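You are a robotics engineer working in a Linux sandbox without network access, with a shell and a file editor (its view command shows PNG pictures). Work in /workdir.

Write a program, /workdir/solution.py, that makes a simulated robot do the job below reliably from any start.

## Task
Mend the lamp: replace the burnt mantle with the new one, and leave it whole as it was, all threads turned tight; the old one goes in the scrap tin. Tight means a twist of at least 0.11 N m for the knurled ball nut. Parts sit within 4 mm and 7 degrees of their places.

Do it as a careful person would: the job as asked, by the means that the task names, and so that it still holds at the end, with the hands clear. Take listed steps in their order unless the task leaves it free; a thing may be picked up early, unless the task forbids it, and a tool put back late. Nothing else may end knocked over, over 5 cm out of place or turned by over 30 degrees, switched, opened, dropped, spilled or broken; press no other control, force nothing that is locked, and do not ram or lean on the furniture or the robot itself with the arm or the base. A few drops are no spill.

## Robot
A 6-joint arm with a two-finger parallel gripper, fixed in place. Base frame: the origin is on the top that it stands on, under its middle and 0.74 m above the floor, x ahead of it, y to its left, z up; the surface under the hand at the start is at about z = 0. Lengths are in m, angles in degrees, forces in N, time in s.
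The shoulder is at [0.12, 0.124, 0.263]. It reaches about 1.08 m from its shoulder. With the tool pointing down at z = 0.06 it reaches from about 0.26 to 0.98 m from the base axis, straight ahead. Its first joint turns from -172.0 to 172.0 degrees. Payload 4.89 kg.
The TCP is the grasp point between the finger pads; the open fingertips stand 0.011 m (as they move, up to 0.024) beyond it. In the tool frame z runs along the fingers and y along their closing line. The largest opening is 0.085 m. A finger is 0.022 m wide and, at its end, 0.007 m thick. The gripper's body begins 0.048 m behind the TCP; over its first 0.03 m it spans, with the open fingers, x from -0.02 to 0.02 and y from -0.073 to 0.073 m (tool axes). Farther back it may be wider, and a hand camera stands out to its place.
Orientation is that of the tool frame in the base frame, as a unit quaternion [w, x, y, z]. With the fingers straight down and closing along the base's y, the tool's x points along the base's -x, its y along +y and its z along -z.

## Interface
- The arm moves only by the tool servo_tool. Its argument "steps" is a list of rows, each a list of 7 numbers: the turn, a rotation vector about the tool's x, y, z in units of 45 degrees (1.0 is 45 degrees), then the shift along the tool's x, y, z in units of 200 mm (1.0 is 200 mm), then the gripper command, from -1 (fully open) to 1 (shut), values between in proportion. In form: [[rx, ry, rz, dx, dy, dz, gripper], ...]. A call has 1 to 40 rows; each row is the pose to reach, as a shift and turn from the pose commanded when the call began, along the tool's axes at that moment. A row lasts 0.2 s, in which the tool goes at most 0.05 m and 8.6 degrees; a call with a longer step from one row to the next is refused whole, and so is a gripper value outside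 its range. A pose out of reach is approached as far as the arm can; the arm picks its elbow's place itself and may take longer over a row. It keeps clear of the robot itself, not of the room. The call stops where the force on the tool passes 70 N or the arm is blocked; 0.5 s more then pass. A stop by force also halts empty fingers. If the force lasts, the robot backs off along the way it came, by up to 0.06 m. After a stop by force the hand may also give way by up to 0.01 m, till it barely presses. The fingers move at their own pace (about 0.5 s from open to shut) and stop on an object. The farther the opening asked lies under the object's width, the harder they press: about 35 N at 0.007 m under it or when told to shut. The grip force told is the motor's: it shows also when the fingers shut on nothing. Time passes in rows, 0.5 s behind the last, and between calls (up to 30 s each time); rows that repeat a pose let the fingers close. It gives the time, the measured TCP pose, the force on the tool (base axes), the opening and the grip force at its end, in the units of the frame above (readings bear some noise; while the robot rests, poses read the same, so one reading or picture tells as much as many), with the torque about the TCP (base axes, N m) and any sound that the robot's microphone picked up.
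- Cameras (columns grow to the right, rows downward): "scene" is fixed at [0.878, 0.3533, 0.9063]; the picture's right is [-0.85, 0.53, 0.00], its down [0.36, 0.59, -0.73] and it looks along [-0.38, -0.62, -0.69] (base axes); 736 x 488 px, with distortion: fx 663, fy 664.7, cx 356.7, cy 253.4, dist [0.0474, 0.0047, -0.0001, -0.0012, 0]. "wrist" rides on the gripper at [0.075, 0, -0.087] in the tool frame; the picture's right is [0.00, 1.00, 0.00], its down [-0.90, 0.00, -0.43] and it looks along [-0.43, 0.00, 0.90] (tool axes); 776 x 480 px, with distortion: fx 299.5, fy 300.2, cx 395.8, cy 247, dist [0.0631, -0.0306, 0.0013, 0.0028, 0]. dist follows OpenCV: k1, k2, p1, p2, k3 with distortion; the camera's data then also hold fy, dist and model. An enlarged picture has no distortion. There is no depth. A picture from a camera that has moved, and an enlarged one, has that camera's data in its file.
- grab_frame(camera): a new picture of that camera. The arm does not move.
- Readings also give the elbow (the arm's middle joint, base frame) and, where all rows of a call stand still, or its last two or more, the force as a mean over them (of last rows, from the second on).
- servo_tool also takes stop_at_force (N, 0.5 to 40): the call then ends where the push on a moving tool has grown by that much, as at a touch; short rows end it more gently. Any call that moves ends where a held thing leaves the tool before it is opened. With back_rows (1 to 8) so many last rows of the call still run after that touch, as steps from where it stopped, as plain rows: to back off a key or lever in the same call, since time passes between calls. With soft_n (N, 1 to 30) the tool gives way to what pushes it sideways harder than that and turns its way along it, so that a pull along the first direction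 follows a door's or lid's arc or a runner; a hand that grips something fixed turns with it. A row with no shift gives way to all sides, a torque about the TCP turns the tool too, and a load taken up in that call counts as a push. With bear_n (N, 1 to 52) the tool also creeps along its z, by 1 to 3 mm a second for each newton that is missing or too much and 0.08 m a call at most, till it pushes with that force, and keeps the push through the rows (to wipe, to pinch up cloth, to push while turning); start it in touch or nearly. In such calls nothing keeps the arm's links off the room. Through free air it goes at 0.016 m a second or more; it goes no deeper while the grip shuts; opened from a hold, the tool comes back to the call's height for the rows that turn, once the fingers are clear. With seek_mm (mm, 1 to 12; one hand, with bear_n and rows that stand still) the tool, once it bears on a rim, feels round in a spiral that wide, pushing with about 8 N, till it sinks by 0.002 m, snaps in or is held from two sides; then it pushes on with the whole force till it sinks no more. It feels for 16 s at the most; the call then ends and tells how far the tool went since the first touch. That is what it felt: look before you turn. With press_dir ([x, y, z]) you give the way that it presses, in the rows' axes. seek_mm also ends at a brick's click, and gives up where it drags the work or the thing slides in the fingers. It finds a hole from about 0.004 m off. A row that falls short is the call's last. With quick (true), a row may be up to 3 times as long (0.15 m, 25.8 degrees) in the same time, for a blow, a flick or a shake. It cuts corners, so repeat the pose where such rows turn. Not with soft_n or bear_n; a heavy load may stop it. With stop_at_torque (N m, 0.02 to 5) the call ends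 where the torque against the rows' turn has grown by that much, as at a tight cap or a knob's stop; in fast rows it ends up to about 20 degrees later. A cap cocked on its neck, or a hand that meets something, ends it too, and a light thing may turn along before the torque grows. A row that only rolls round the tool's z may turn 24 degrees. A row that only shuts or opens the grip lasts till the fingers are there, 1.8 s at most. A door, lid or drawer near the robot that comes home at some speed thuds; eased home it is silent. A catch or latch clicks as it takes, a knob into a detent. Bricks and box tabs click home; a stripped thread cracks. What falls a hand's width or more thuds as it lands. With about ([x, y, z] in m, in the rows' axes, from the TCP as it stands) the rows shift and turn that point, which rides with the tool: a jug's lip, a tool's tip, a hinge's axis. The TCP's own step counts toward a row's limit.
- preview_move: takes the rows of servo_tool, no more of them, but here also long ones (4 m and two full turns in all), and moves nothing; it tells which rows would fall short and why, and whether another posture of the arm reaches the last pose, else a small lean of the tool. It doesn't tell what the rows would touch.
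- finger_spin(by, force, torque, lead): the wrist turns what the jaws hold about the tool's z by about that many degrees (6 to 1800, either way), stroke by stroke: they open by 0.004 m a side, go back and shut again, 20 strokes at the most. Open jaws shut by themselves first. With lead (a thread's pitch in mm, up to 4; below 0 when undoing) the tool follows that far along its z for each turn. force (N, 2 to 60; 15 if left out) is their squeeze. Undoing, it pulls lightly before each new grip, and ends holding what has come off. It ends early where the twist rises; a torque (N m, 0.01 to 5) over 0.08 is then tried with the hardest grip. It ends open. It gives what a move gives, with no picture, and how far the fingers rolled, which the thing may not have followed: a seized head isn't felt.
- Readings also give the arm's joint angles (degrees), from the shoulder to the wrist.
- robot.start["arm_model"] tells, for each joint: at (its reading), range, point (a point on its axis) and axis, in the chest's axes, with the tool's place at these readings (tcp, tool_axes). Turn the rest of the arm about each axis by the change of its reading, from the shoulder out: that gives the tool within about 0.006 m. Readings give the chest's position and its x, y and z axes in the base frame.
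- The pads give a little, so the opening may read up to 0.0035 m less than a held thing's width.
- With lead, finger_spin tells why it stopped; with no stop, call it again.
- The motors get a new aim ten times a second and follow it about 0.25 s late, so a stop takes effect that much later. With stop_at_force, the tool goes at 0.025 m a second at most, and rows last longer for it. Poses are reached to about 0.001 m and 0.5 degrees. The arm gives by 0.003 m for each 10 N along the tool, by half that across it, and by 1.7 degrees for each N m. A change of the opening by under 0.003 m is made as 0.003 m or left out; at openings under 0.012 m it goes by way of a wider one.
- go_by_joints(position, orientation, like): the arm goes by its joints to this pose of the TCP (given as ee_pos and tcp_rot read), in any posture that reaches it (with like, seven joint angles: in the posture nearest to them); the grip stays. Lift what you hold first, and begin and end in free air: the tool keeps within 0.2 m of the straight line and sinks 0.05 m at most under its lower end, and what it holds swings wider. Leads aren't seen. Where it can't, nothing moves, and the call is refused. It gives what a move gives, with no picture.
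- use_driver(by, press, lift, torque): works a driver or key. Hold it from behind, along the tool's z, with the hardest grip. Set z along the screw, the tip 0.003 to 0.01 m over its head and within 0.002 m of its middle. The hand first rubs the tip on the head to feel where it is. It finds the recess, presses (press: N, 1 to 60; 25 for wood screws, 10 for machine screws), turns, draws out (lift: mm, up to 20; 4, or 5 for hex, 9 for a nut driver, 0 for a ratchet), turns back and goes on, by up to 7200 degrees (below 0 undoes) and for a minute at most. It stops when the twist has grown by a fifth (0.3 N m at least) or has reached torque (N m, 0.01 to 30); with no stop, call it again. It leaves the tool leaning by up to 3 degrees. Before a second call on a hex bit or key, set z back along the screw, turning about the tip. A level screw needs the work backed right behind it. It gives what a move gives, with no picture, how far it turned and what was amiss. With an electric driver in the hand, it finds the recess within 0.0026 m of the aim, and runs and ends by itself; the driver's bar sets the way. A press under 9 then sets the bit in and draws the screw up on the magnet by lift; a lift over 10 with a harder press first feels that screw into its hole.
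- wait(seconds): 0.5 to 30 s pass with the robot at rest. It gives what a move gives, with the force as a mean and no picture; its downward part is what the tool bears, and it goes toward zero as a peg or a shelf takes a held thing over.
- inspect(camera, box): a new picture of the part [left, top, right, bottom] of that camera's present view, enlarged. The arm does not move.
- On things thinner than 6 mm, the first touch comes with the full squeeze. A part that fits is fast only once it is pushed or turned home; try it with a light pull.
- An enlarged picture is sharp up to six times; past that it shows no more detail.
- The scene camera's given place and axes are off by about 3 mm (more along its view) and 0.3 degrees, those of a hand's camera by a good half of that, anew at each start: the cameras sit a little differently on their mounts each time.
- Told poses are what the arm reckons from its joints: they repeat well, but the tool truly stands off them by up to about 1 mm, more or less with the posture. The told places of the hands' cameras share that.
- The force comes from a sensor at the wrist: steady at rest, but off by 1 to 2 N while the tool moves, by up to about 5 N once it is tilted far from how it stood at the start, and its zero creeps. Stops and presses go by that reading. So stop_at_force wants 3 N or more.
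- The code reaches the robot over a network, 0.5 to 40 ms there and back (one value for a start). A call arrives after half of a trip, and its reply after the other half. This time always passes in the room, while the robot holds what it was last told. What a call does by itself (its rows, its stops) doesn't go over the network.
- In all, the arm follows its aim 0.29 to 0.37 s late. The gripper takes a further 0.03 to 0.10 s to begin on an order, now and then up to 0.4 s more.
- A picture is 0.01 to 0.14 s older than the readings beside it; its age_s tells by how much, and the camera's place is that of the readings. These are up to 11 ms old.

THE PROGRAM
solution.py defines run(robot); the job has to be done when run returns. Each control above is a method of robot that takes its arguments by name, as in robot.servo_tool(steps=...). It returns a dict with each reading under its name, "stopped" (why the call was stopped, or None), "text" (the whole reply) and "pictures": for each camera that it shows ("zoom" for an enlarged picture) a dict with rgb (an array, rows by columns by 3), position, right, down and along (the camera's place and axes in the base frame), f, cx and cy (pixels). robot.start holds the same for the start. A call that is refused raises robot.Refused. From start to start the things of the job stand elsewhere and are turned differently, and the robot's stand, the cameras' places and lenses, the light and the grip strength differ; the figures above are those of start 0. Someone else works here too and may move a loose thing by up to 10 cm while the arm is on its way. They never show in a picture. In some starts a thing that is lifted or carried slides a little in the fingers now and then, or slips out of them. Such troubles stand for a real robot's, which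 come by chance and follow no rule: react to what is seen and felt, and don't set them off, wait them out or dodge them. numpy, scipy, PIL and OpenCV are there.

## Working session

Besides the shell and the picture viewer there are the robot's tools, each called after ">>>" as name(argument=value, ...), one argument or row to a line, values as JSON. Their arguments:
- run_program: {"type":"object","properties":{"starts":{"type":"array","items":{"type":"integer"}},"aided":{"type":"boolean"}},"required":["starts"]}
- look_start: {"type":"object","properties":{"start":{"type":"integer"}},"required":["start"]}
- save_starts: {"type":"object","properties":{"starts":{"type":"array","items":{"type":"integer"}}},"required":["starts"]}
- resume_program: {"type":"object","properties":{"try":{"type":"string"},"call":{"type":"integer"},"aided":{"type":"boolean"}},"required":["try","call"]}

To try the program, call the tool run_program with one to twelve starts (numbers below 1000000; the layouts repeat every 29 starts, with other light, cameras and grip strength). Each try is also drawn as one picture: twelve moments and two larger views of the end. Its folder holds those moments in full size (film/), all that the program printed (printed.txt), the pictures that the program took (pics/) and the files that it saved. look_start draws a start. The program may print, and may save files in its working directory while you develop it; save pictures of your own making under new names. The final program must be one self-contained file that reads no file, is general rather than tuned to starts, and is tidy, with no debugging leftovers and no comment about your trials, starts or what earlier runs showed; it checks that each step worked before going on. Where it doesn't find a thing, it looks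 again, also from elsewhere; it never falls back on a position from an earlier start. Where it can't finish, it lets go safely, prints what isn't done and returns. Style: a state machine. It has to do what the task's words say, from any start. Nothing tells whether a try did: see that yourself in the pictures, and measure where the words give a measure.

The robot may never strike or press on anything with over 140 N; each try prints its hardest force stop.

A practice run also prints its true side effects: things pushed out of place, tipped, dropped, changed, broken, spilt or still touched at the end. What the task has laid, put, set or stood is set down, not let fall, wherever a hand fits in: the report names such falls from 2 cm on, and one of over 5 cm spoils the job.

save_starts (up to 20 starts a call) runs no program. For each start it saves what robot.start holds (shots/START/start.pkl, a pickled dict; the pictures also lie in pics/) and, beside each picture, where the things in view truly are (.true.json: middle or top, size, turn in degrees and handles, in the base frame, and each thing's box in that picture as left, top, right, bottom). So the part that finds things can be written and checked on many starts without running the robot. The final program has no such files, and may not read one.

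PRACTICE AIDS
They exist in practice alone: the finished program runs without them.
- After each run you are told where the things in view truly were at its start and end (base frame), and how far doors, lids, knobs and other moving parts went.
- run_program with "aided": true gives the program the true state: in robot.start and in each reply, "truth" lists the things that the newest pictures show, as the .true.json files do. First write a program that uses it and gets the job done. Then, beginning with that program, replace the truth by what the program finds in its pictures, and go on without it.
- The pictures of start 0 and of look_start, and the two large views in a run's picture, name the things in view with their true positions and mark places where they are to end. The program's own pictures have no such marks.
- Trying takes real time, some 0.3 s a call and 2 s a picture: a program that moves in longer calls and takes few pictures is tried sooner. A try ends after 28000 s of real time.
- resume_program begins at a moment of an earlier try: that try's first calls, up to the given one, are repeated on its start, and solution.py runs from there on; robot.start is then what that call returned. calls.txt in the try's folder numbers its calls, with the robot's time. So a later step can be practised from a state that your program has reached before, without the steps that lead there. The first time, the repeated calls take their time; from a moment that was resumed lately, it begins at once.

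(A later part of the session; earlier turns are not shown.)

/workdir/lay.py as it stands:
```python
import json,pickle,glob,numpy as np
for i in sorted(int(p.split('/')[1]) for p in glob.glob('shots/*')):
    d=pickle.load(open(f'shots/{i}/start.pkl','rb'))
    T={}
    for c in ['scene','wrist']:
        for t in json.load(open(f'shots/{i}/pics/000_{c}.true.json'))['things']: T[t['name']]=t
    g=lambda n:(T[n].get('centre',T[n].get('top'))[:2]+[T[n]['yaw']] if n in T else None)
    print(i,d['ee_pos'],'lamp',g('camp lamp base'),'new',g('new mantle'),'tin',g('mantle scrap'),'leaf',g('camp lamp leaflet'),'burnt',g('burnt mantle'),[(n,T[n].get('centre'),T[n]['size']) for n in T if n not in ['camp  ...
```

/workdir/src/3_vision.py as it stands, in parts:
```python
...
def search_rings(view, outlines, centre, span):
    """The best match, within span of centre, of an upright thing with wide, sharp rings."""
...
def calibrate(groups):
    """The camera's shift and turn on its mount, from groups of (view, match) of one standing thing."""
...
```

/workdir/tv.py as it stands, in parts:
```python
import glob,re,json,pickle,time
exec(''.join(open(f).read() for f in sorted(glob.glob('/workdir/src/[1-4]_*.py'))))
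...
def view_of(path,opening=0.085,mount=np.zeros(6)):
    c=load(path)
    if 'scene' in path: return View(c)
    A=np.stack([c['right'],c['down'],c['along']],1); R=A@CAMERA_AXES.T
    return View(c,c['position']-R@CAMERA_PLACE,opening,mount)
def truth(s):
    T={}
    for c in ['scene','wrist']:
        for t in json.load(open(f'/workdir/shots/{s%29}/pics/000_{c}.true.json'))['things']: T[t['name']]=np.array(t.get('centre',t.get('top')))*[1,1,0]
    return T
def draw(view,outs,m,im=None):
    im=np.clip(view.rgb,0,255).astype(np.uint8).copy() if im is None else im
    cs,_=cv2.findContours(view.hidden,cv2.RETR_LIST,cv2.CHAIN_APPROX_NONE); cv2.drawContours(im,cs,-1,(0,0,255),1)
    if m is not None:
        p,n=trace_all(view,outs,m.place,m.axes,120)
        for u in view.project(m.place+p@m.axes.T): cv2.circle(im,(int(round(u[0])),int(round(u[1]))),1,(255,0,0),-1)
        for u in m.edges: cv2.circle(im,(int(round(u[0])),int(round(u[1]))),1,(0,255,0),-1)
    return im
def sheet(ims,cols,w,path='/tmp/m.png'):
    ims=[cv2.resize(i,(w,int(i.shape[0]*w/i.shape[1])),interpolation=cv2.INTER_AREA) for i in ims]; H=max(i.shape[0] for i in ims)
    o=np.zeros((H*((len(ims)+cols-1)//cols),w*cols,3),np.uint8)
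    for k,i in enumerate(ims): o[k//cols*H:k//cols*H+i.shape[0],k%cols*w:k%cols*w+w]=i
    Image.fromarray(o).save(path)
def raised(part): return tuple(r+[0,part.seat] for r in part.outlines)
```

```bash
cd /workdir && cat base.py e1.py e2.py util.py mont.py; nproc; free -g
```

```text
import numpy as np, cv2, time
T0=time.time()
from scipy.spatial.transform import Rotation as Rot

def quat_R(q): return Rot.from_quat([q[1],q[2],q[3],q[0]]).as_matrix()
def down(yaw=0.0):
    return Rot.from_euler('z',yaw,degrees=True).as_matrix()@np.diag([-1.,1,-1])
def gcmd(w): return float(np.clip(1-2*w/0.085,-1,1))
class Arm:
    def __init__(s,robot):
        s.r=robot; s.last=robot.start
        s.p=np.array(s.last['ee_pos'],float); s.R=quat_R(s.last['tcp_rot']); s.g=gcmd(s.last['width']) if s.last['grip_force']<3 else 1.0
        s.truth={}; s.note(s.last)
    def note(s,r):
        if 'ee_pos' in r: s.last=r
        t=r.get('truth')
        if t:
            if isinstance(t,dict): t=t.get('things',t)
            for x in t: s.truth[x['name']]=x
        return r
    def sync(s):
        s.p=np.array(s.last['ee_pos'],float); s.R=quat_R(s.last['tcp_rot'])
    def move(s,p=None,R=None,g=None,step=0.04,ang=8.0,hold=0,show=False,**kw):
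        p=s.p if p is None else np.array(p,float); R=s.R if R is None else R
        if g is not None: s.g=g
        while True:
            d=s.R.T@(p-s.p); rv=Rot.from_matrix(s.R.T@R).as_rotvec()
            n=max(1,int(np.ceil(max(np.linalg.norm(d)/step,np.degrees(np.linalg.norm(rv))/ang))))
            m=min(n,40-hold)
            rows=[[*(np.degrees(rv)/45*k/n),*(d/0.2*k/n),s.g] for k in range(1,m+1)]
            if m==n: rows+= [rows[-1]]*hold
            r=s.note(s.r.servo_tool(steps=[[float(v) for v in x] for x in rows],**kw))
            if show: st(s,'>>')
            if r['stopped']:
                s.sync(); return r
            s.p=s.p+s.R@d*m/n; s.R=s.R@Rot.from_rotvec(rv*m/n).as_matrix()
            if m==n: return r
    def pic(s,cam='wrist'): return s.note(s.r.grab_frame(camera=cam))['pictures'][cam]
    def zoom(s,box,cam='wrist'): return s.note(s.r.inspect(camera=cam,box=[int(b) for b in box]))['pictures']['zoom']
def proj(c,P):
    d=np.array(P,float)-c['position']; z=d@c['along']
    return np.array([c['cx']+c['f']*(d@c['right'])/z, c['cy']+c.get('fy',c['f'])*(d@c['down'])/z])
CAM_P=np.array([0.075,0,-0.087]); CAM_A=np.array([-0.4315,0,0.9021])
def look_pose(target,dist,az,elev):
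    # camera looks at target along azimuth az, pitched down by elev
    tilt=(90-elev)-25.56
    R=Rot.from_euler('z',az,degrees=True).as_matrix()@Rot.from_euler('y',-tilt,degrees=True).as_matrix()@np.diag([-1.,1,-1])
    cam=np.array(target)-dist*(R@CAM_A)
    return cam-R@CAM_P,R
def zoom_at(a,P,half,cam='wrist',c=None):
    c=c or a.pic(cam); u,v=proj(c,P)
    h,w=c['rgb'].shape[:2]; hw=half*w/h
    return a.zoom([max(0,u-hw),max(0,v-half),min(w,u+hw),min(h,v+half)],cam)
def brief(r):
    return ' | '.join(l for l in r['text'].split('\n') if not l.startswith(('chest','elbow')))
def st(a,tag,r=None):
    r=r or a.last
    print(tag,'wall %.0f'%(time.time()-T0),'t',r.get('time_s'),'p',r.get('ee_pos'),'F',r.get('contact_force'),'T',r.get('torque'),'w',r.get('width'),'gf',r.get('grip_force'),
      [l[:230] for l in r['text'].split('\n') if not l.startswith(('chest','elbow','time_s','ee_pos','tcp_rot','contact_force','torque','width','grip_force','joint'))])
def tr(a,*names):
    for n in names:
        t=a.truth.get(n); print('    ',n,t and (t.get('centre'),t['yaw'],t.get('tilt'),t.get('foot_top_z')))
def rows_call(a,rows,**kw):
    # rows: (roll deg, dz along tool, grip)
    r=a.note(a.r.servo_tool(steps=[[0,0,float(q/45),0,0,float(z/0.2),float(g)] for q,z,g in rows],**kw))
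    a.g=rows[-1][2]
    if r['stopped']: a.sync()
    else:
        a.p=a.p+a.R[:,2]*rows[-1][1]; a.R=a.R@Rot.from_euler('z',rows[-1][0],degrees=True).as_matrix()
    return r
def roll(a,deg,g=None,dz=0.0,rate=23.0,hold=0,**kw):
    g0=a.g; g=a.g if g is None else g
    n=int(np.ceil(abs(deg)/rate))
    rows=([(0,0,g)] if g!=g0 else [])+[(deg*k/n,dz*k/n,g) for k in range(1,n+1)]+[(deg,dz,g)]*hold
    return rows_call(a,rows,**kw)
def grip(a,g): return rows_call(a,[(0,0,g),(0,0,g)])
def yaw_of(R): return np.degrees(np.arctan2(-R[1,0],-R[0,0]))
def over(a,P,h,yaw=0):
    R=down(yaw); a.move(np.array(P)+[0,0,h]-R@CAM_P,R)
def snap(a,P,half=60):
    t=time.time(); z=zoom_at(a,P,half); print('   snap %.1f s'%(time.time()-t)); return z
def put(a,P,z,opening,tag):
    a.move([P[0],P[1],a.p[2]]); a.move([P[0],P[1],z+0.008]); st(a,tag+' above')
    a.move([P[0],P[1],z-0.006],step=0.002,stop_at_force=3); st(a,tag+' touch')
    grip(a,gcmd(opening)); a.move(a.p+[0,0,0.05])
def tool(h,t=0.0):
    return Rot.from_euler('z',h,degrees=True).as_matrix()@Rot.from_euler('y',-t,degrees=True).as_matrix()@np.diag([-1.,1,-1])
def unit(h): return np.array([np.cos(np.radians(h)),np.sin(np.radians(h)),0])
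def Z(z): return np.array([0,0,z])
def snap(a,P,half=60):
    c0=a.r.start['pictures']['wrist'] if 'wrist' in a.r.start.get('pictures',{}) else dict(f=299.5,cx=395.8,cy=247)
    c=dict(position=a.p+a.R@CAM_P,right=a.R[:,1],along=a.R@CAM_A,down=a.R@np.array([-0.9021,0,-0.4315]),f=c0['f'],cx=c0['cx'],cy=c0['cy'])
    u,v=proj(c,P); hw=half*776/480
    t=time.time(); z=a.zoom([max(0,u-hw),max(0,v-half),min(776,u+hw),min(480,v+half)]); print('   snap %.1f s'%(time.time()-t)); return z
def lower(a,z,tag,f=4,step=0.002):
    a.move([a.p[0],a.p[1],z],step=step,stop_at_force=f); st(a,tag)
def run(robot):
    a=Arm(robot)
    L=np.array([0.568,-0.301,0]); N=np.array([0.458,-0.194,0]); TIN=np.array([0.769,-0.292,0]); B=L+0.024*unit(-167)
    P={'nut':np.array([0.42,-0.05,0]),'cover':np.array([0.45,0.04,0]),'hood':np.array([0.60,0.0,0]),'globe':np.array([0.70,-0.14,0])}
    a.move(L+[0,0,0.30],g=gcmd(0.034))
    roll(a,160-a.last['joint angles'][6])
    a.move(L+[0,0,0.2575],step=0.02)
    for k in range(6):
        r=roll(a,-325,g=1.0,dz=-0.0009)
        if k<5: roll(a,325,g=gcmd(0.034))
    a.move(a.p+[0,0,0.004],step=0.001,stop_at_force=3,hold=2); st(a,'pull')
    a.move(a.p+[0,0,0.03])
    roll(a,yaw_of(a.R)%360); a.move(R=down(0))
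    put(a,P['nut'],0.0265,0.04,'nut')
    a.move([a.p[0],a.p[1],0.30]); a.move(L+[0,0,0.28])
    a.move(L+[0,0,0.2465],step=0.02); grip(a,1.0); a.move(a.p+[0,0,0.04],step=0.01)
    put(a,P['cover'],0.0325,0.04,'cover')
    a.move([a.p[0],a.p[1],0.30],g=gcmd(0.07)); a.move(L+[0,0,0.28])
    a.move(L+[0,0,0.2215],step=0.02); grip(a,1.0); a.move(a.p+[0,0,0.08],step=0.015)
    put(a,P['hood'],0.0405,0.07,'hood')
    a.move([a.p[0],a.p[1],0.30],g=gcmd(0.018))
    G=np.array([0,0.049,0]); RG=tool(0,-35)
    a.move(L+G+Z(0.29),RG); snap(a,L+Z(0.17),130)
    a.move(L+G+Z(0.23)); lower(a,0.187,'globe down',step=0.004); grip(a,1.0); st(a,'globe grip')
    a.move(a.p+Z(0.02),step=0.005); a.move(a.p+Z(0.14),step=0.025,hold=3); st(a,'globe high'); a.pic(); tr(a,'glass globe')
    put(a,P['globe']+G,0.089,0.018,'globe')
    a.move([a.p[0],a.p[1],0.30],g=gcmd(0.040)); RM=tool(13,20)
    a.move(B+Z(0.30),RM); a.move(B+Z(0.20)); snap(a,L+Z(0.13),100)
    lower(a,0.150,'mantle down',step=0.004); grip(a,gcmd(0.020)); st(a,'mantle grip')
    for k in range(3): a.move(a.p+Z(0.002),step=0.001,hold=3); st(a,'mantle pull')
    a.move(a.p+Z(0.04),step=0.01,hold=3); st(a,'mantle out'); snap(a,B+Z(0.14),100); tr(a,'burnt mantle','camp lamp base')
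    a.move(a.p+Z(0.10)); put(a,TIN,0.037,0.04,'burnt')
    a.move([a.p[0],a.p[1],0.30]); a.move(N+Z(0.30)); a.move(N+Z(0.08)); snap(a,N+Z(0.02),70)
    lower(a,0.034,'new down',step=0.004); grip(a,gcmd(0.020)); st(a,'new grip')
    a.move(N+Z(0.30)); a.move(B+Z(0.30)); a.move(B+Z(0.19)); snap(a,B+Z(0.14),90); tr(a,'new mantle','camp lamp base')
    a.move(B+Z(0.175)); lower(a,0.145,'new in',f=3); lower(a,0.145,'new in more',f=10,step=0.001)
    grip(a,gcmd(0.04)); a.move(B+Z(0.20)); snap(a,L+Z(0.13),100); tr(a,'new mantle','camp lamp base','burnt mantle')
    a.move(B+Z(0.30),g=gcmd(0.018)); a.move(P['globe']+G+Z(0.30),RG); a.move(P['globe']+G+Z(0.19)); snap(a,P['globe']+Z(0.06),130)
    a.move(P['globe']+G+Z(0.13)); lower(a,0.089,'globe down',step=0.004); grip(a,1.0)
    a.move(a.p+Z(0.26)); a.move(L+G+Z(0.35)); a.move(L+G+Z(0.21),step=0.02); lower(a,0.18,'globe in'); grip(a,gcmd(0.018)); a.move(L+G+Z(0.30))
    a.move(P['hood']+Z(0.30),down(0),g=gcmd(0.07)); a.move(P['hood']+Z(0.07)); a.move(P['hood']+Z(0.0405),step=0.01); grip(a,1.0)
    a.move(P['hood']+Z(0.30)); a.move(L+Z(0.30)+[-0.0,0,0]); a.move(L+Z(0.28)); lower(a,0.215,'hood in'); grip(a,gcmd(0.07)); a.move(L+Z(0.30)); snap(a,L+Z(0.21),90); tr(a,'lamp hood','glass globe','camp lamp base')
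    a.move(P['cover']+Z(0.30),g=gcmd(0.04)); a.move(P['cover']+Z(0.06)); a.move(P['cover']+Z(0.0325),step=0.01); grip(a,1.0)
    a.move(P['cover']+Z(0.29)); a.move(L+Z(0.29)); a.move(L+Z(0.275)); lower(a,0.24,'cover in'); grip(a,gcmd(0.04)); a.move(L+Z(0.30))
    a.move(P['nut']+Z(0.30)); a.move(P['nut']+Z(0.06)); a.move(P['nut']+Z(0.0265),step=0.01); grip(a,1.0)
    a.move(P['nut']+Z(0.29)); a.move(L+Z(0.29)); roll(a,-160-a.last['joint angles'][6]); a.move(L+Z(0.275)); lower(a,0.255,'nut on',f=3,step=0.001)
    snap(a,L+Z(0.24),60); tr(a,'knurled ball nut','rain cover','camp lamp base')
    for k in range(8):
        r=roll(a,320,g=1.0,dz=0.0009,rate=15,stop_at_torque=0.06,hold=2); st(a,'screw %d'%k); print(r['joint angles'])
        if k==0: snap(a,L+Z(0.24),60); tr(a,'knurled ball nut','rain cover','camp lamp base')
        if r['stopped']: break
        roll(a,-320,g=gcmd(0.034))
    for k in range(12):
        r=roll(a,3,hold=3); st(a,'tighten %d'%k); print(r['joint angles'][6])
        if abs(r['torque'][2])>0.15: break
    grip(a,gcmd(0.04)); a.move(L+Z(0.32)); snap(a,L+Z(0.22),90); tr(a,*a.truth)
def elbow_clear(p,R,L):
    W=p-0.242*R[:,2]; d=W[:2]-[0.06,0]; j1=np.arctan2(d[1],d[0])-np.arcsin(0.134/np.linalg.norm(d)); n=np.array([-np.sin(j1),np.cos(j1),0])
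    u=np.cross(n,R[:,2]); u/=np.linalg.norm(u)
    pts=[W,W+0.1*u,W+0.1*u-0.14*n,p-0.12*R[:,2],p+R@np.array([0.07,0,-0.1]),p+R@np.array([0,0.04,-0.06]),p+R@np.array([0,-0.04,-0.06])]
    j6=np.degrees(np.arctan2(np.cross(u,R[:,0])@R[:,2],u@R[:,0]))
    return min(np.hypot(max(0,np.linalg.norm(q[:2]-L[:2])-0.072),max(0,q[2]-0.25))-0.05 for q in pts),j6
def set_heading(a,h):
    d=(yaw_of(a.R)-h+180)%360-180; j=a.last['joint angles'][6]
    if j+d>172: d-=360
    if j+d<-172: d+=360
    if abs(d)>1: roll(a,d)
def run(robot):
    a=Arm(robot)
    L=np.array(a.truth['camp lamp base']['centre']); L[2]=0
    az=np.degrees(np.arctan2(L[1],L[0]-0.06))
    back=max(0,np.linalg.norm(L)-0.72)*unit(az)
    for h in (az+90,az-90):
        a.move(L-back+0.075*unit(h)+Z(0.47)); set_heading(a,h); a.pic(); st(a,'survey'); print(a.last['joint angles']); tr(a,'camp lamp base','new mantle','scrap tin','camp lamp leaflet')
    a.move(L+Z(0.31),g=-1.0)
    for h in (az-90,az+90):
        set_heading(a,h); snap(a,L+Z(0.21),130); st(a,'calib'); print(a.last['tcp_rot']); tr(a,'camp lamp base')
    N=np.array(a.truth['new mantle']['centre']); N[2]=0
    best=max(((min(elbow_clear(N+Z(0.034),tool(h,20),L)[0],0.06)-abs(elbow_clear(N+Z(0.034),tool(h,20),L)[1])/9000,h) for h in range(-180,180,20)))
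    h=best[1]; print(best)
    a.move(N+Z(0.33),g=gcmd(0.04)); set_heading(a,h); a.move(N+Z(0.11),tool(h,20)); a.pic(); tr(a,'new mantle','camp lamp base','scrap tin')
    N2=np.array(a.truth['new mantle']['centre']); N2[2]=0
    if np.linalg.norm(N2-N)>0.003: print('MOVED',N,N2); N=N2; a.move(N+Z(0.11))
    for k in range(3):
        lower(a,0.034,'down',step=0.005); grip(a,gcmd(0.020)); st(a,'grip')
        if a.last['width']<0.021: break
        bad=False
        for q in (N+Z(0.12),N+Z(0.30),0.5*(N+L)+Z(0.30),N+Z(0.30),N+Z(0.06)):
            a.move(q); st(a,'carry')
            if a.last['stopped'] or a.last['width']<0.021: bad=True; break
        if bad: break
        lower(a,0.028,'put',f=3); grip(a,gcmd(0.04)); a.move(N+Z(0.06))
    a.pic(); tr(a,'new mantle','camp lamp base','scrap tin')
import json,numpy as np,cv2
from PIL import Image
def load(path):
    c=json.load(open(path.replace('.png','.json')))
    for k in ['position','right','down','along']: c[k]=np.array(c[k],float)
    c['rgb']=np.array(Image.open(path).convert('RGB')); return c
def proj(c,P):
    d=np.array(P,float)-c['position']; z=d@c['along']
    x=(d@c['right'])/z; y=(d@c['down'])/z
    if 'dist' in c:
        k1,k2,p1,p2,k3=c['dist']; r=x*x+y*y; s=1+k1*r+k2*r*r
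        x,y=x*s+2*p1*x*y+p2*(r+2*x*x), y*s+p1*(r+2*y*y)+2*p2*x*y
    return np.stack([c['cx']+c['f']*x, c['cy']+c.get('fy',c['f'])*y],-1)
def ortho(c,L,r0,r1,z0,z1,s=8000):
    # resample onto the vertical plane through L that faces the camera
    d=np.array(L[:2])-c['position'][:2]; d/=np.linalg.norm(d); t=np.array([d[1],-d[0],0])
    r,z=np.meshgrid(np.arange(r0,r1,1/s),np.arange(z1,z0,-1/s))
    P=np.array([L[0],L[1],0])+r[...,None]*t+z[...,None]*np.array([0,0,1])
    uv=proj(c,P).astype(np.float32)
    im=cv2.remap(c['rgb'],uv[...,0],uv[...,1],cv2.INTER_CUBIC)
    im=np.clip(im*1.4,0,255).astype(np.uint8)
    for zz in range(int(np.ceil(z0*200)),int(z1*200)+1):
        y=int((z1-zz/200)*s); cv2.line(im,(0,y),(im.shape[1],y),(255,255,0),1) if zz%2==0 else cv2.line(im,(0,y),(40,y),(255,255,0),1)
        cv2.putText(im,str(zz*5),(2,y-2),0,0.4,(255,0,0),1)
    for rr in range(int(np.ceil(r0*100)),int(r1*100)+1):
        x=int((rr/100-r0)*s); cv2.line(im,(x,0),(x,im.shape[0]),(255,255,0),1); cv2.putText(im,str(rr*10),(x+2,12),0,0.4,(255,0,0),1)
    return im
import sys
from PIL import Image, ImageDraw
out=sys.argv[1]; cols=int(sys.argv[2]); w=int(sys.argv[3]); fs=sys.argv[4:]
ims=[Image.open(f).convert('RGB') for f in fs]
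ims=[i.resize((w,int(i.size[1]*w/i.size[0])),Image.LANCZOS) for i in ims]
H=max(i.size[1] for i in ims)
o=Image.new('RGB',(w*cols,H*((len(ims)+cols-1)//cols)))
for k,i in enumerate(ims):
    ImageDraw.Draw(i).text((3,3),fs[k].replace('runs/','').replace('pics/',''),fill=(255,255,0))
    o.paste(i,((k%cols)*w,(k//cols)*H))
o.save(out)
2
               total        used        free      shared  buff/cache   available
Mem:               3           0           3           0           0           3
Swap:              0           0           0
```

View /workdir/start0/pics/000_scene.png

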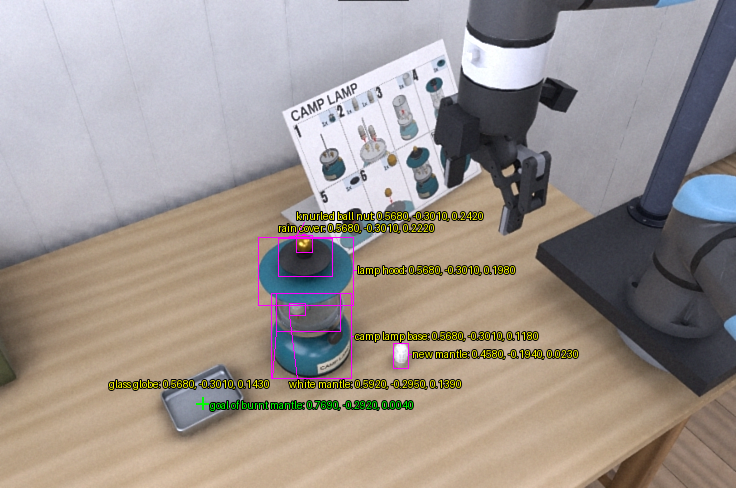

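```bash
cd /workdir && ls runs/007_start0/pics runs/008_start0/pics runs/009_start1/pics | grep -v json; cat shots/0/pics/000_scene.true.json | head -80; python lay.py
```

```text
runs/007_start0/pics:
000_scene.png
000_wrist.png
002_wrist.png
003_zoom.png
005_wrist.png
006_zoom.png
012_wrist.png
016_wrist.png
020_wrist.png
024_wrist.png
028_wrist.png
030_wrist.png
035_wrist.png
038_wrist.png
042_wrist.png
043_zoom.png
052_wrist.png
053_zoom.png
057_wrist.png
058_zoom.png
060_wrist.png
061_zoom.png
066_wrist.png
067_zoom.png
075_wrist.png
076_zoom.png
080_wrist.png
081_zoom.png
083_wrist.png
084_zoom.png
089_wrist.png
090_zoom.png
099_wrist.png
100_zoom.png
103_wrist.png
104_zoom.png
107_wrist.png
108_zoom.png
111_scene.png
114_wrist.png
116_wrist.png
125_wrist.png
126_zoom.png
129_wrist.png
130_zoom.png

runs/008_start0/pics:
000_scene.png
000_wrist.png
061_zoom.png
069_wrist.png
080_zoom.png
088_zoom.png
100_zoom.png
107_zoom.png
114_zoom.png
119_zoom.png
142_zoom.png
165_zoom.png
167_zoom.png
185_zoom.png

runs/009_start1/pics:
000_scene.png
000_wrist.png
003_wrist.png
007_wrist.png
009_zoom.png
011_zoom.png
016_wrist.png
020_wrist.png
{"time_s": 0.0, "things": [{"name": "camp lamp base", "centre": [0.568, -0.301, 0.118], "size": [0.132, 0.132, 0.236], "yaw": -167.0, "tilt": 0, "foot_top_z": [0.0, 0.236], "box": [271, 293, 351, 378]}, {"name": "white mantle", "centre": [0.592, -0.295, 0.139], "size": [0.023, 0.023, 0.045], "yaw": -167.0, "tilt": 0, "foot_top_z": [0.116, 0.161], "box": [289, 303, 305, 315]}, {"name": "new mantle", "centre": [0.458, -0.194, 0.023], "size": [0.023, 0.023, 0.045], "yaw": 85.0, "tilt": 0, "foot_top_z": [0.0, 0.045], "box": [393, 343, 408, 368]}, {"name": "glass globe", "centre": [0.568, -0.301, 0.143], "size": [0.102, 0.102, 0.09], "yaw":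 -167.0, "tilt": 0, "foot_top_z": [0.098, 0.188], "box": [276, 293, 340, 331]}, {"name": "lamp hood", "centre": [0.568, -0.301, 0.198], "size": [0.144, 0.144, 0.033], "yaw": -167.0, "tilt": 0, "foot_top_z": [0.181, 0.214], "box": [258, 237, 353, 305]}, {"name": "rain cover", "centre": [0.568, -0.301, 0.222], "size": [0.08, 0.076, 0.016], "yaw": -167.0, "tilt": 0, "foot_top_z": [0.214, 0.231], "box": [278, 238, 332, 276]}, {"name": "knurled ball nut", "centre": [0.568, -0.301, 0.242], "size": [0.023, 0.023, 0.021], "yaw": -167.0, "tilt": 0, "foot_top_z": [0.231, 0.252], "box": [296, 235, 312, 252]}, {"name": "mantle scrap", "top": [0.769, -0.292, 0.004], "size": [0.104, 0.079], "yaw": -180.0}]}0 [0.4748, -0.0507, 0.4572] lamp [0.568, -0.301, -167.0] new [0.458, -0.194, 85.0] tin [0.769, -0.292, -180.0] leaf None burnt None [] {(0.144, 0.144, 0.033), (0.132, 0.132, 0.236)}
1 [0.425, -0.2665, 0.4466] lamp [0.505, -0.371, -180.0] new [0.2, -0.255, -68.0] tin [0.687, -0.192, -60.0] leaf None burnt [0.481, -0.371, -180.0] [] {(0.144, 0.144, 0.033), (0.132, 0.132, 0.236)}
2 [0.472, -0.3705, 0.4652] lamp [0.608, -0.268, -122.0] new [0.3, -0.254, 53.0] tin [0.795, -0.406, 178.0] leaf None burnt [0.595, -0.288, -122.0] [] {(0.144, 0.144, 0.033), (0.132, 0.132, 0.236)}
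3 [0.4387, -0.0896, 0.502] lamp [0.544, -0.336, 137.0] new [0.562, -0.126, -42.0] tin [0.703, -0.172, -173.0] leaf None burnt [0.527, -0.319, 137.0] [] {(0.144, 0.144, 0.033), (0.132, 0.132, 0.236)}
4 [0.2731, -0.3789, 0.4838] lamp [0.717, -0.411, 121.0] new [0.443, -0.298, 68.0] tin [0.629, -0.157, 132.0] leaf [0.207, -0.489, -178.0] burnt [0.704, -0.391, 121.0] [] {(0.144, 0.144, 0.033), (0.132, 0.132, 0.236)}
5 [0.2057, -0.5581, 0.4211] lamp [0.583, -0.388, 145.0] new [0.351, -0.433, -125.0] tin None leaf [0.068, -0.597, -168.0] burnt [0.563, -0.375, 145.0] [] {(0.144, 0.144, 0.033), (0.132, 0.132, 0.236)}
6 [0.3254, -0.4461, 0.4294] lamp [0.675, -0.445, 163.0] new [0.534, -0.288, -76.0] tin [0.842, -0.271, -172.0] leaf [0.312, -0.515, -160.0] burnt [0.652, -0.437, 163.0] [] {(0.144, 0.144, 0.033), (0.132, 0.132, 0.236)}
7 [0.5255, 0.1261, 0.4311] lamp [0.557, -0.31, 164.0] new [0.383, -0.36, -51.0] tin [0.793, -0.179, -148.0] leaf None burnt [0.533, -0.304, 164.0] [] {(0.144, 0.144, 0.033), (0.132, 0.132, 0.236)}
8 [0.2899, -0.4039, 0.464] lamp [0.662, -0.435, -175.0] new [0.47, -0.093, 101.0] tin [0.82, -0.353, 153.0] leaf [0.227, -0.553, 172.0] burnt [0.638, -0.437, -175.0] [] {(0.144, 0.144, 0.033), (0.132, 0.132, 0.236)}
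9 [0.283, -0.3679, 0.4798] lamp [0.587, -0.336, -100.0] new [0.388, -0.319, -20.0] tin [0.823, -0.222, 151.0] leaf None burnt [0.583, -0.359, -100.0] [] {(0.144, 0.144, 0.033), (0.132, 0.132, 0.236)}
10 [0.2923, -0.4944, 0.4519] lamp [0.611, -0.265, 163.0] new [0.363, -0.381, -3.0] tin [0.791, -0.352, 143.0] leaf [0.226, -0.554, 168.0] burnt None [] {(0.144, 0.144, 0.033), (0.132, 0.132, 0.236)}
11 [0.4989, -0.0204, 0.4605] lamp [0.56, -0.322, 116.0] new [0.341, -0.15, 167.0] tin [0.79, -0.378, 160.0] leaf None burnt [0.549, -0.3, 116.0] [] {(0.144, 0.144, 0.033), (0.132, 0.132, 0.236)}
12 [0.5039, -0.0158, 0.4803] lamp [0.606, -0.188, -149.0] new [0.611, -0.309, 7.0] tin [0.796, -0.407, 161.0] leaf None burnt None [] {(0.144, 0.144, 0.033), (0.132, 0.132, 0.236)}
13 [0.4045, -0.2636, 0.4581] lamp [0.633, -0.213, 139.0] new [0.451, -0.322, -138.0] tin [0.817, -0.3, 152.0] leaf None burnt [0.614, -0.197, 139.0] [] {(0.144, 0.144, 0.033), (0.132, 0.132, 0.236)}
14 [0.4074, -0.3607, 0.4767] lamp [0.567, -0.184, -73.0] new [0.543, -0.559, 3.0] tin [0.418, -0.254, -51.0] leaf None burnt [0.574, -0.207, -73.0] [] {(0.144, 0.144, 0.033), (0.132, 0.132, 0.236)}
15 [0.4513, -0.3326, 0.4535] lamp [0.512, -0.257, 135.0] new [0.299, -0.216, 150.0] tin [0.704, -0.227, 144.0] leaf None burnt [0.495, -0.24, 135.0] [] {(0.144, 0.144, 0.033), (0.132, 0.132, 0.236)}
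16 [0.3303, -0.284, 0.4817] lamp [0.593, -0.232, -177.0] new [0.749, -0.092, -46.0] tin [0.811, -0.233, 152.0] leaf [0.216, -0.39, 173.0] burnt [0.569, -0.233, -177.0] [] {(0.144, 0.144, 0.033), (0.132, 0.132, 0.236)}
17 [0.4475, 0.1397, 0.4796] lamp [0.602, -0.307, 126.0] new [0.396, -0.352, 125.0] tin [0.863, -0.386, 150.0] leaf None burnt [0.587, -0.287, 126.0] [] {(0.144, 0.144, 0.033), (0.132, 0.132, 0.236)}
18 [0.3879, -0.3696, 0.5037] lamp [0.643, -0.148, -157.0] new [0.301, -0.195, 157.0] tin [0.812, -0.353, 161.0] leaf None burnt [0.621, -0.158, -157.0] [] {(0.144, 0.144, 0.033), (0.132, 0.132, 0.236)}
19 [0.3669, 0.2453, 0.5049] lamp [0.678, -0.152, 136.0] new [0.456, -0.089, -113.0] tin [0.882, -0.134, -147.0] leaf None burnt [0.66, -0.135, 136.0] [] {(0.144, 0.144, 0.033), (0.132, 0.132, 0.236)}
20 [0.4783, -0.149, 0.4229] lamp [0.501, -0.319, -177.0] new [0.432, -0.115, -155.0] tin [0.645, -0.266, 88.0] leaf None burnt [0.477, -0.32, -177.0] [] {(0.144, 0.144, 0.033), (0.132, 0.132, 0.236)}
21 [0.311, 0.3591, 0.4992] lamp [0.334, 0.719, -100.0] new [0.222, 0.53, -46.0] tin [0.105, 0.747, -71.0] leaf None burnt [0.33, 0.696, -100.0] [] {(0.144, 0.144, 0.033), (0.132, 0.132, 0.236)}
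22 [0.4292, 0.1675, 0.4992] lamp [0.648, -0.224, -117.0] new [0.444, -0.263, -30.0] tin [0.894, -0.277, -154.0] leaf None burnt [0.637, -0.245, -117.0] [] {(0.144, 0.144, 0.033), (0.132, 0.132, 0.236)}
23 [0.4313, -0.3283, 0.4437] lamp [0.533, -0.355, -135.0] new [0.38, -0.292, 22.0] tin [0.79, -0.316, -175.0] leaf None burnt [0.516, -0.372, -135.0] [] {(0.144, 0.144, 0.033), (0.132, 0.132, 0.236)}
24 [0.4816, -0.2867, 0.4916] lamp [0.683, -0.394, 169.0] new [0.529, -0.307, -52.0] tin [0.832, -0.178, 159.0] leaf None burnt [0.659, -0.389, 169.0] [] {(0.144, 0.144, 0.033), (0.132, 0.132, 0.236)}
25 [0.4299, -0.0731, 0.494] lamp [0.556, -0.023, -159.0] new [0.683, -0.108, -161.0] tin [0.812, -0.291, -156.0] leaf None burnt None [] {(0.144, 0.144, 0.033), (0.132, 0.132, 0.236)}
26 [0.1265, -0.546, 0.4775] lamp [0.384, -0.378, -153.0] new [0.33, -0.198, 71.0] tin [0.572, -0.259, 56.0] leaf [0.03, -0.532, 179.0] burnt [0.362, -0.389, -153.0] [] {(0.144, 0.144, 0.033), (0.132, 0.132, 0.236)}
27 [0.6026, 0.1454, 0.4592] lamp [0.627, -0.136, -175.0] new [0.551, -0.317, -159.0] tin [0.806, -0.298, 167.0] leaf None burnt None [] {(0.144, 0.144, 0.033), (0.132, 0.132, 0.236)}
28 [0.2087, -0.5092, 0.477] lamp [0.559, -0.289, -130.0] new [0.503, -0.451, 52.0] tin [0.784, -0.249, 158.0] leaf [0.209, -0.623, 169.0] burnt [0.543, -0.308, -130.0] [] {(0.144, 0.144, 0.033), (0.132, 0.132, 0.236)}
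```

```bash
cd /workdir && python mont.py /tmp/m.png 4 500 $(for s in 1 4 5 6 12 14 21 25; do echo runs/009_start$s/pics/003_wrist.png runs/009_start$s/pics/007_wrist.png; done); cat runs/009_start4/pics/003_wrist.json; cat runs/009_start4/pics/009_zoom.json; cat runs/009_start4/printed.txt | head -30
```

```text
{"position": [0.6273, -0.3543, 0.5576], "right": [-0.8481, 0.5298, -0.0001], "down": [0.4781, 0.7657, 0.4302], "along": [0.228, 0.3649, -0.9028], "f": 299.5, "cx": 395.8, "cy": 247.0, "fy": 300.2, "dist": [0.0631, -0.0306, 0.0013, 0.0028, 0], "model": "radial", "age_s": 0.125}{"position": [0.7575, -0.347, 0.3971], "right": [0.8491, -0.5283, -0.0028], "down": [-0.4754, -0.7662, 0.4322], "along": [-0.2305, -0.3657, -0.9017], "f": 561.4, "cx": 391.4, "cy": 277.1, "age_s": 0.11}survey wall 29 t 4.3 p [0.6666, -0.2911, 0.4701] F [0.3, -1.1, -0.2] T [0.18, 0.04, 0.0] w 0.085 gf 0.1 []
[-37.1, 23.9, 0.0, 57.2, 81.1, 90.0, -95.1]
     camp lamp base ([0.717, -0.411, 0.118], 121.0, 0, [0.0, 0.236])
     new mantle ([0.443, -0.298, 0.023], 68.0, 0, [0.0, 0.045])
     scrap tin None
     camp lamp leaflet ([0.207, -0.489, 0.133], -178.0, 0, [0.0, 0.265])
survey wall 70 t 8.1 p [0.5867, -0.418, 0.4698] F [-0.1, -0.1, -0.1] T [0.03, -0.02, -0.01] w 0.085 gf 0.1 []
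[-49.9, 23.9, 0.0, 57.2, 81.1, 90.1, 72.2]
     camp lamp base ([0.717, -0.411, 0.118], 121.0, 0, [0.0, 0.236])
     new mantle ([0.443, -0.298, 0.023], 68.0, 0, [0.0, 0.045])
     scrap tin None
     camp lamp leaflet ([0.207, -0.489, 0.133], -178.0, 0, [0.0, 0.265])
   snap 14.9 s
calib wall 88 t 10.0 p [0.7171, -0.4112, 0.3096] F [-0.3, 0.0, -0.3] T [0.0, -0.04, 0.01] w 0.085 gf 0.0 []
[-0.001, 0.874, 0.486, -0.002]
     camp lamp base ([0.717, -0.411, 0.118], 121.0, 0, [0.0, 0.236])
   snap 33.6 s
calib wall 123 t 12.3 p [0.7171, -0.4111, 0.3101] F [0.1, -0.3, 1.0] T [0.06, 0.02, -0.01] w 0.085 gf 0.0 []
[0.002, -0.486, 0.874, 0.001]
     camp lamp base ([0.717, -0.411, 0.118], 121.0, 0, [0.0, 0.236])
(np.float64(0.05922805312413546), -60)
     new mantle ([0.443, -0.298, 0.023], 68.0, 0, [0.0, 0.045])
     camp lamp base ([0.717, -0.411, 0.118], 121.0, 0, [0.0, 0.236])
     scrap tin ([0.629, -0.157, 0.011], 132.0, 0, [0.0, 0.022])
down wall 173 t 22.5 p [0.4429, -0.2978, 0.0344] F [-0.5, -1.6, -0.2] T [0.2, -0.04, 0.02] w 0.0402 gf 0.1 []
grip wall 179 t 28.4 p [0.4429, -0.2978, 0.0344] F [-0.5, -1.7, -0.4] T [0.19, -0.05, 0.02] w 0.0226 gf 5.0 ['mean force: [-0.46, -1.51, -0.24]']
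carry wall 186 t 29.7 p [0.4427, -0.2982, 0.1198] F [-1.0, -0.8, -1.5] T [0.08, -0.12, 0.0] w 0.0226 gf 5.1 []
carry wall 188 t 31.4 p [0.442, -0.2979, 0.2999] F [-0.2, -0.8, -1.2] T [0.08, 0.0, -0.02] w 0.0226 gf 4.9 []
carry wall 191 t 32.9 p [0.5797, -0.3545, 0.2997] F [-0.1, -0.4, -0.7] T [0.03, 0.02, -0.03] w 0.0226 gf 5.2 []
carry wall 193 t 34.3 p [0.4431, -0.2982, 0.3001] F [0.6, -1.4, -0.4] T [0.18, 0.11, -0.04] w 0.0226 gf 5.3 []
```

View /tmp/m.png

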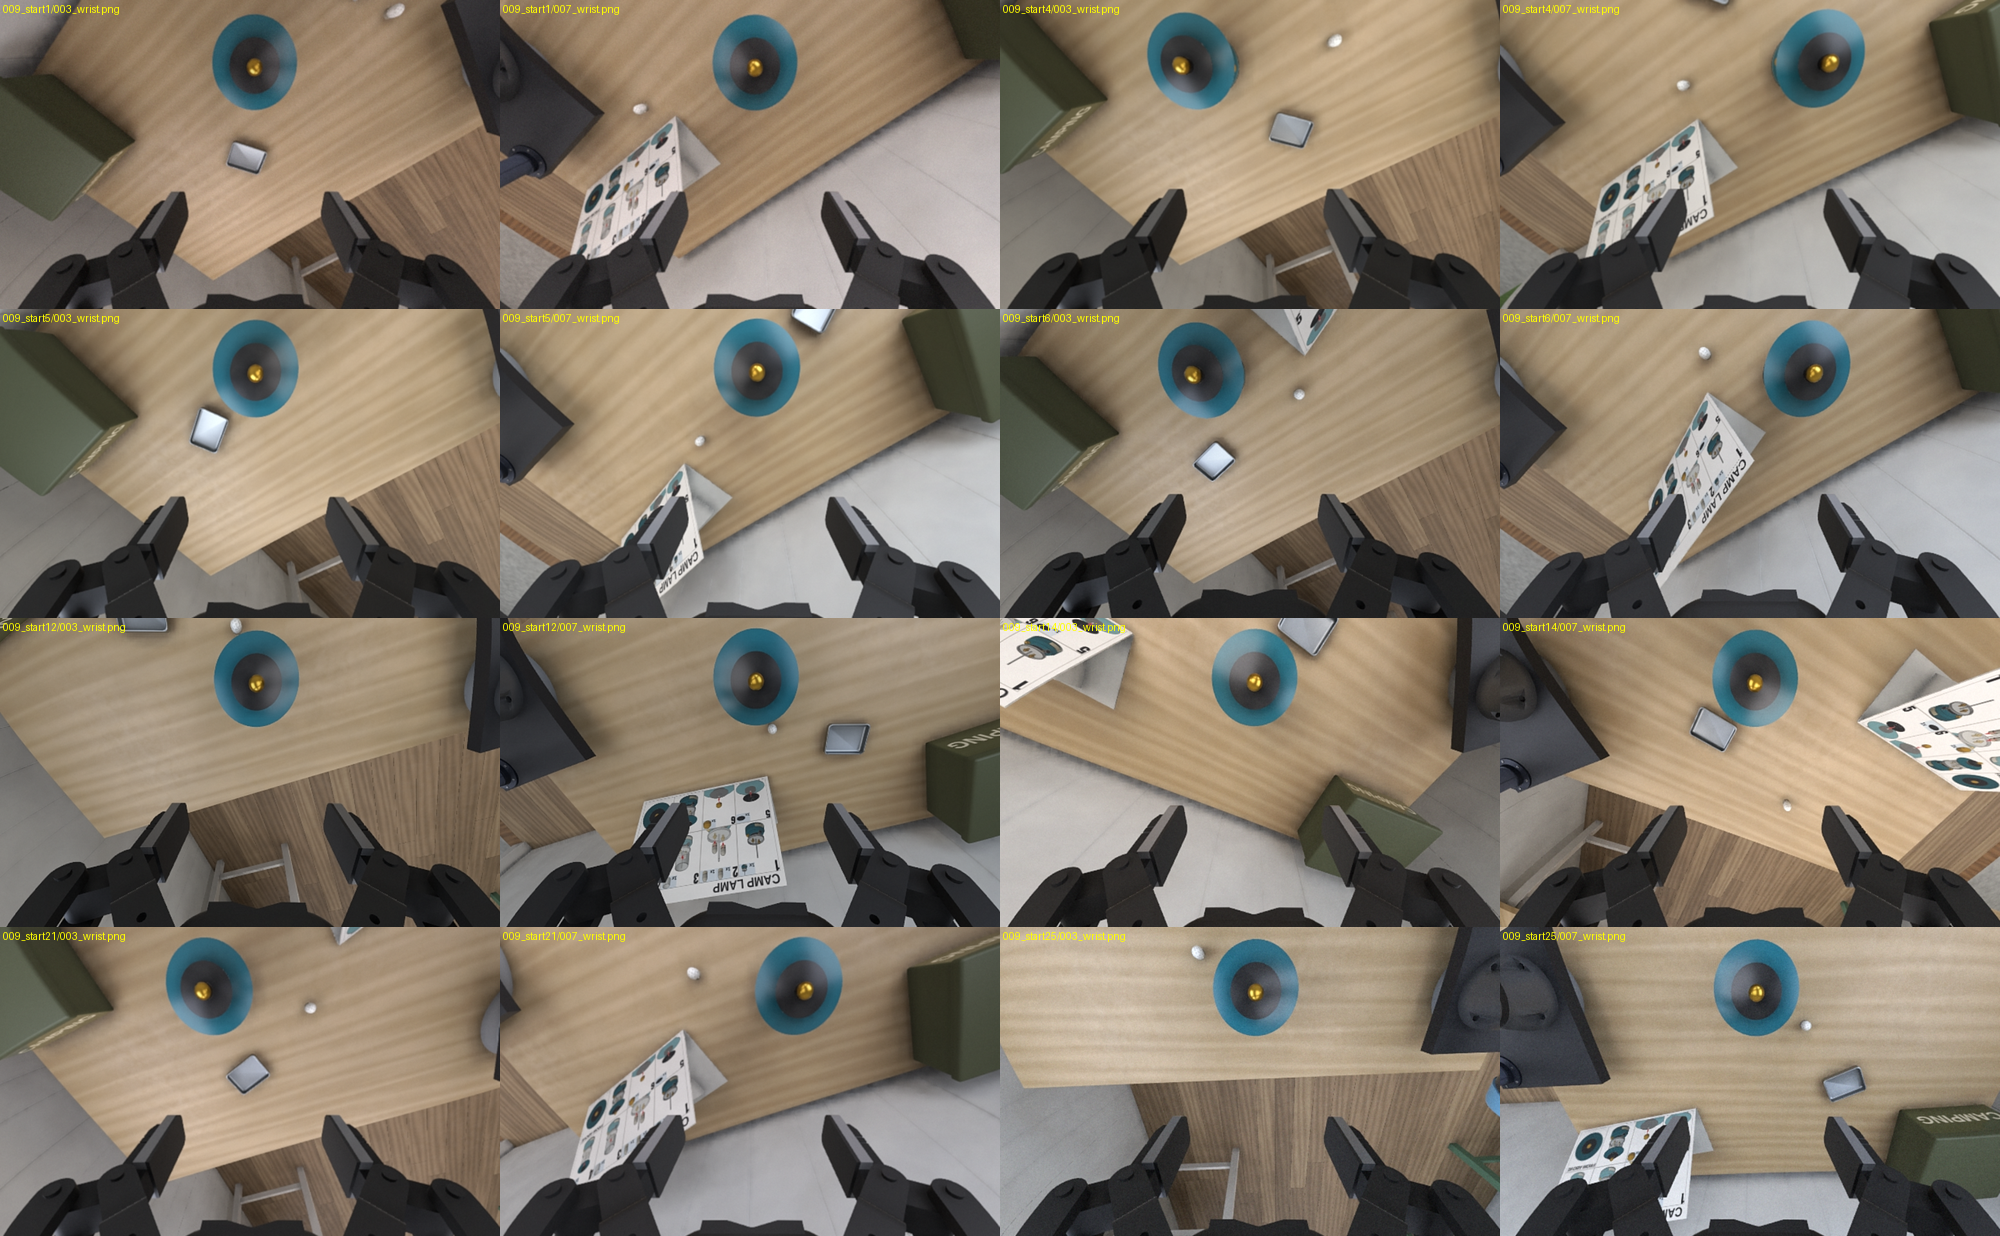

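```bash
cd /workdir && cat > t2.py <<'E'
from tv import *
ims=[]
TOP=raised(HOOD)[:1]+raised(COVER)[:1]+raised(NUT)
for s in [1,4,5,6,12,14,21,25]:
    L=truth(s)['camp lamp base']; grp=[]
    for n in ['009_zoom','011_zoom']:
        try: v=view_of(f'runs/009_start{s}/pics/{n}.png')
        except Exception as e:
            print(s,n,os.listdir(f'runs/009_start{s}/pics')); continue
        t=time.time()
        m=search_rings(v,TOP[:2],L+[0.006,-0.004,0],0.02); m=fit(v,TOP,m.place,reach=0.001)
        each=[fit(v,(o,),m.place,reach=0.001,shift=(0.01,0.01,0.01)) for o in TOP]
        print(s,n,(m.place-L)*1e3,round(m.support,2),'each',[((e.place-m.place)*1e3,round(e.support,2)) for e in each],'%.2fs'%(time.time()-t))
        grp.append((v,m))
        if s in (1,12,25): ims.append(draw(v,TOP,m))
    if len(grp)==2:
        t=time.time(); mt=calibrate([grp]); print('   mount',mt[:3]*1e3,np.degrees(mt[3:]),[(fit(v,TOP,m.place,reach=0.001).place-L)*1e3 for v,m in grp],'%.2fs'%(time.time()-t))
sheet(ims,2,776)
E
sed -i 's/^import glob,re/import os,glob,re/' tv.py; python t2.py
```

```text
1 009_zoom [-1.79 -0.56 -0.12] 0.57 each [(array([-0.48,  0.09,  1.21]), np.float64(1.0)), (array([-0.49, -0.19, -1.79]), np.float64(1.0)), (array([ 0.01,  0.01, -0.09]), np.float64(0.92))] 0.07s
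1 011_zoom [ 1.65  2.06 -0.3 ] 0.6 each [(array([0.17, 0.06, 2.28]), np.float64(1.0)), (array([ 0.2 ,  0.09, -0.76]), np.float64(0.92)), (array([ 0.15,  0.26, -0.88]), np.float64(0.81))] 0.07s
   mount [ 2.42  0.54 -0.5 ] [ 0.02 -0.06 -0.01] [array([-1.77, -0.66, -0.18]), array([ 1.83,  2.45, -0.3 ])] 0.03s
4 009_zoom [1.75 2.01 0.67] 0.51 each [(array([0.24, 0.34, 3.41]), np.float64(1.0)), (array([0.08, 0.23, 0.39]), np.float64(1.0)), (array([0.29, 0.57, 1.95]), np.float64(0.89))] 0.06s
4 011_zoom ['012_zoom.json', '007_wrist.png', '000_scene.png', '057_wrist.json', '007_wrist.json', '000_wrist.json', '000_scene.json', '012_zoom.png', '009_zoom.png', '017_wrist.json', '057_wrist.png', '000_wrist.png', '003_wrist.png', '003_wrist.json', '017_wrist.png', '009_zoom.json']
5 009_zoom [2.45 1.08 0.59] 0.52 each [(array([0.34, 0.37, 3.41]), np.float64(1.0)), (array([0.09, 0.26, 0.39]), np.float64(1.0)), (array([0.23, 0.57, 1.85]), np.float64(0.88))] 0.06s
5 011_zoom ['012_zoom.json', '007_wrist.png', '000_scene.png', '057_wrist.json', '007_wrist.json', '000_wrist.json', '000_scene.json', '012_zoom.png', '009_zoom.png', '017_wrist.json', '057_wrist.png', '000_wrist.png', '003_wrist.png', '003_wrist.json', '017_wrist.png', '009_zoom.json']
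6 009_zoom [-1.9   1.51  0.38] 0.5 each [(array([-0.03,  0.02,  0.04]), np.float64(1.0)), (array([ 0.03, -0.03, -3.  ]), np.float64(1.0)), (array([ 0.29,  0.14, -2.05]), np.float64(0.96))] 0.06s
6 011_zoom ['012_zoom.json', '007_wrist.png', '000_scene.png', '057_wrist.json', '007_wrist.json', '000_wrist.json', '000_scene.json', '012_zoom.png', '009_zoom.png', '017_wrist.json', '057_wrist.png', '000_wrist.png', '003_wrist.png', '003_wrist.json', '017_wrist.png', '009_zoom.json']
12 009_zoom [ 0.43  2.3  -0.2 ] 0.75 each [(array([ 0.16, -0.08,  2.56]), np.float64(1.0)), (array([ 0.06, -0.01, -0.39]), np.float64(1.0)), (array([0.05, 0.13, 0.47]), np.float64(0.92))] 0.06s
12 011_zoom [-2.27 -0.3  -0.54] 0.72 each [(array([-0.22,  0.15,  2.74]), np.float64(1.0)), (array([-0.08,  0.06, -0.32]), np.float64(0.86)), (array([-0.02, -0.33,  0.72]), np.float64(0.92))] 0.06s
   mount [-0.93 -0.6  -0.27] [ 0.09 -0.22 -0.02] [array([-0.07,  2.77, -0.13]), array([-1.88, -0.5 , -0.57])] 0.03s
14 009_zoom [-0.34 -0.63  0.78] 0.65 each [(array([0.  , 0.17, 3.12]), np.float64(1.0)), (array([0.04, 0.08, 0.11]), np.float64(0.91)), (array([0.14, 0.37, 1.32]), np.float64(0.97))] 0.09s
14 011_zoom ['012_zoom.json', '007_wrist.png', '000_scene.png', '057_wrist.json', '007_wrist.json', '000_wrist.json', '000_scene.json', '012_zoom.png', '009_zoom.png', '017_wrist.json', '057_wrist.png', '000_wrist.png', '003_wrist.png', '003_wrist.json', '017_wrist.png', '009_zoom.json']
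21 009_zoom [-0.13  0.22  0.26] 0.32 each [(array([-1.11,  0.02,  4.72]), np.float64(1.0)), (array([-1.  , -0.01,  1.73]), np.float64(1.0)), (array([-1.29,  0.19,  3.06]), np.float64(0.89))] 0.10s
21 011_zoom ['012_zoom.json', '007_wrist.png', '000_scene.png', '057_wrist.json', '007_wrist.json', '000_wrist.json', '000_scene.json', '012_zoom.png', '009_zoom.png', '017_wrist.json', '057_wrist.png', '000_wrist.png', '003_wrist.png', '003_wrist.json', '017_wrist.png', '009_zoom.json']
25 009_zoom [ 2.12 -1.95  0.27] 0.57 each [(array([0.07, 0.64, 3.63]), np.float64(1.0)), (array([-0.03,  0.57,  0.68]), np.float64(0.94)), (array([-0.11,  0.68,  1.59]), np.float64(0.95))] 0.07s
25 011_zoom [-0.3  -0.14  0.57] 0.62 each [(array([-0.02, -0.13,  2.96]), np.float64(1.0)), (array([-0.01, -0.  ,  0.  ]), np.float64(0.88)), (array([ 0.  , -0.18,  1.06]), np.float64(0.88))] 0.06s
   mount [ 1.6  -1.06  1.  ] [ 0.06 -0.27  0.  ] [array([ 1.98, -2.37,  0.3 ]), array([ 0.9 , -0.99,  0.33])] 0.03s
```

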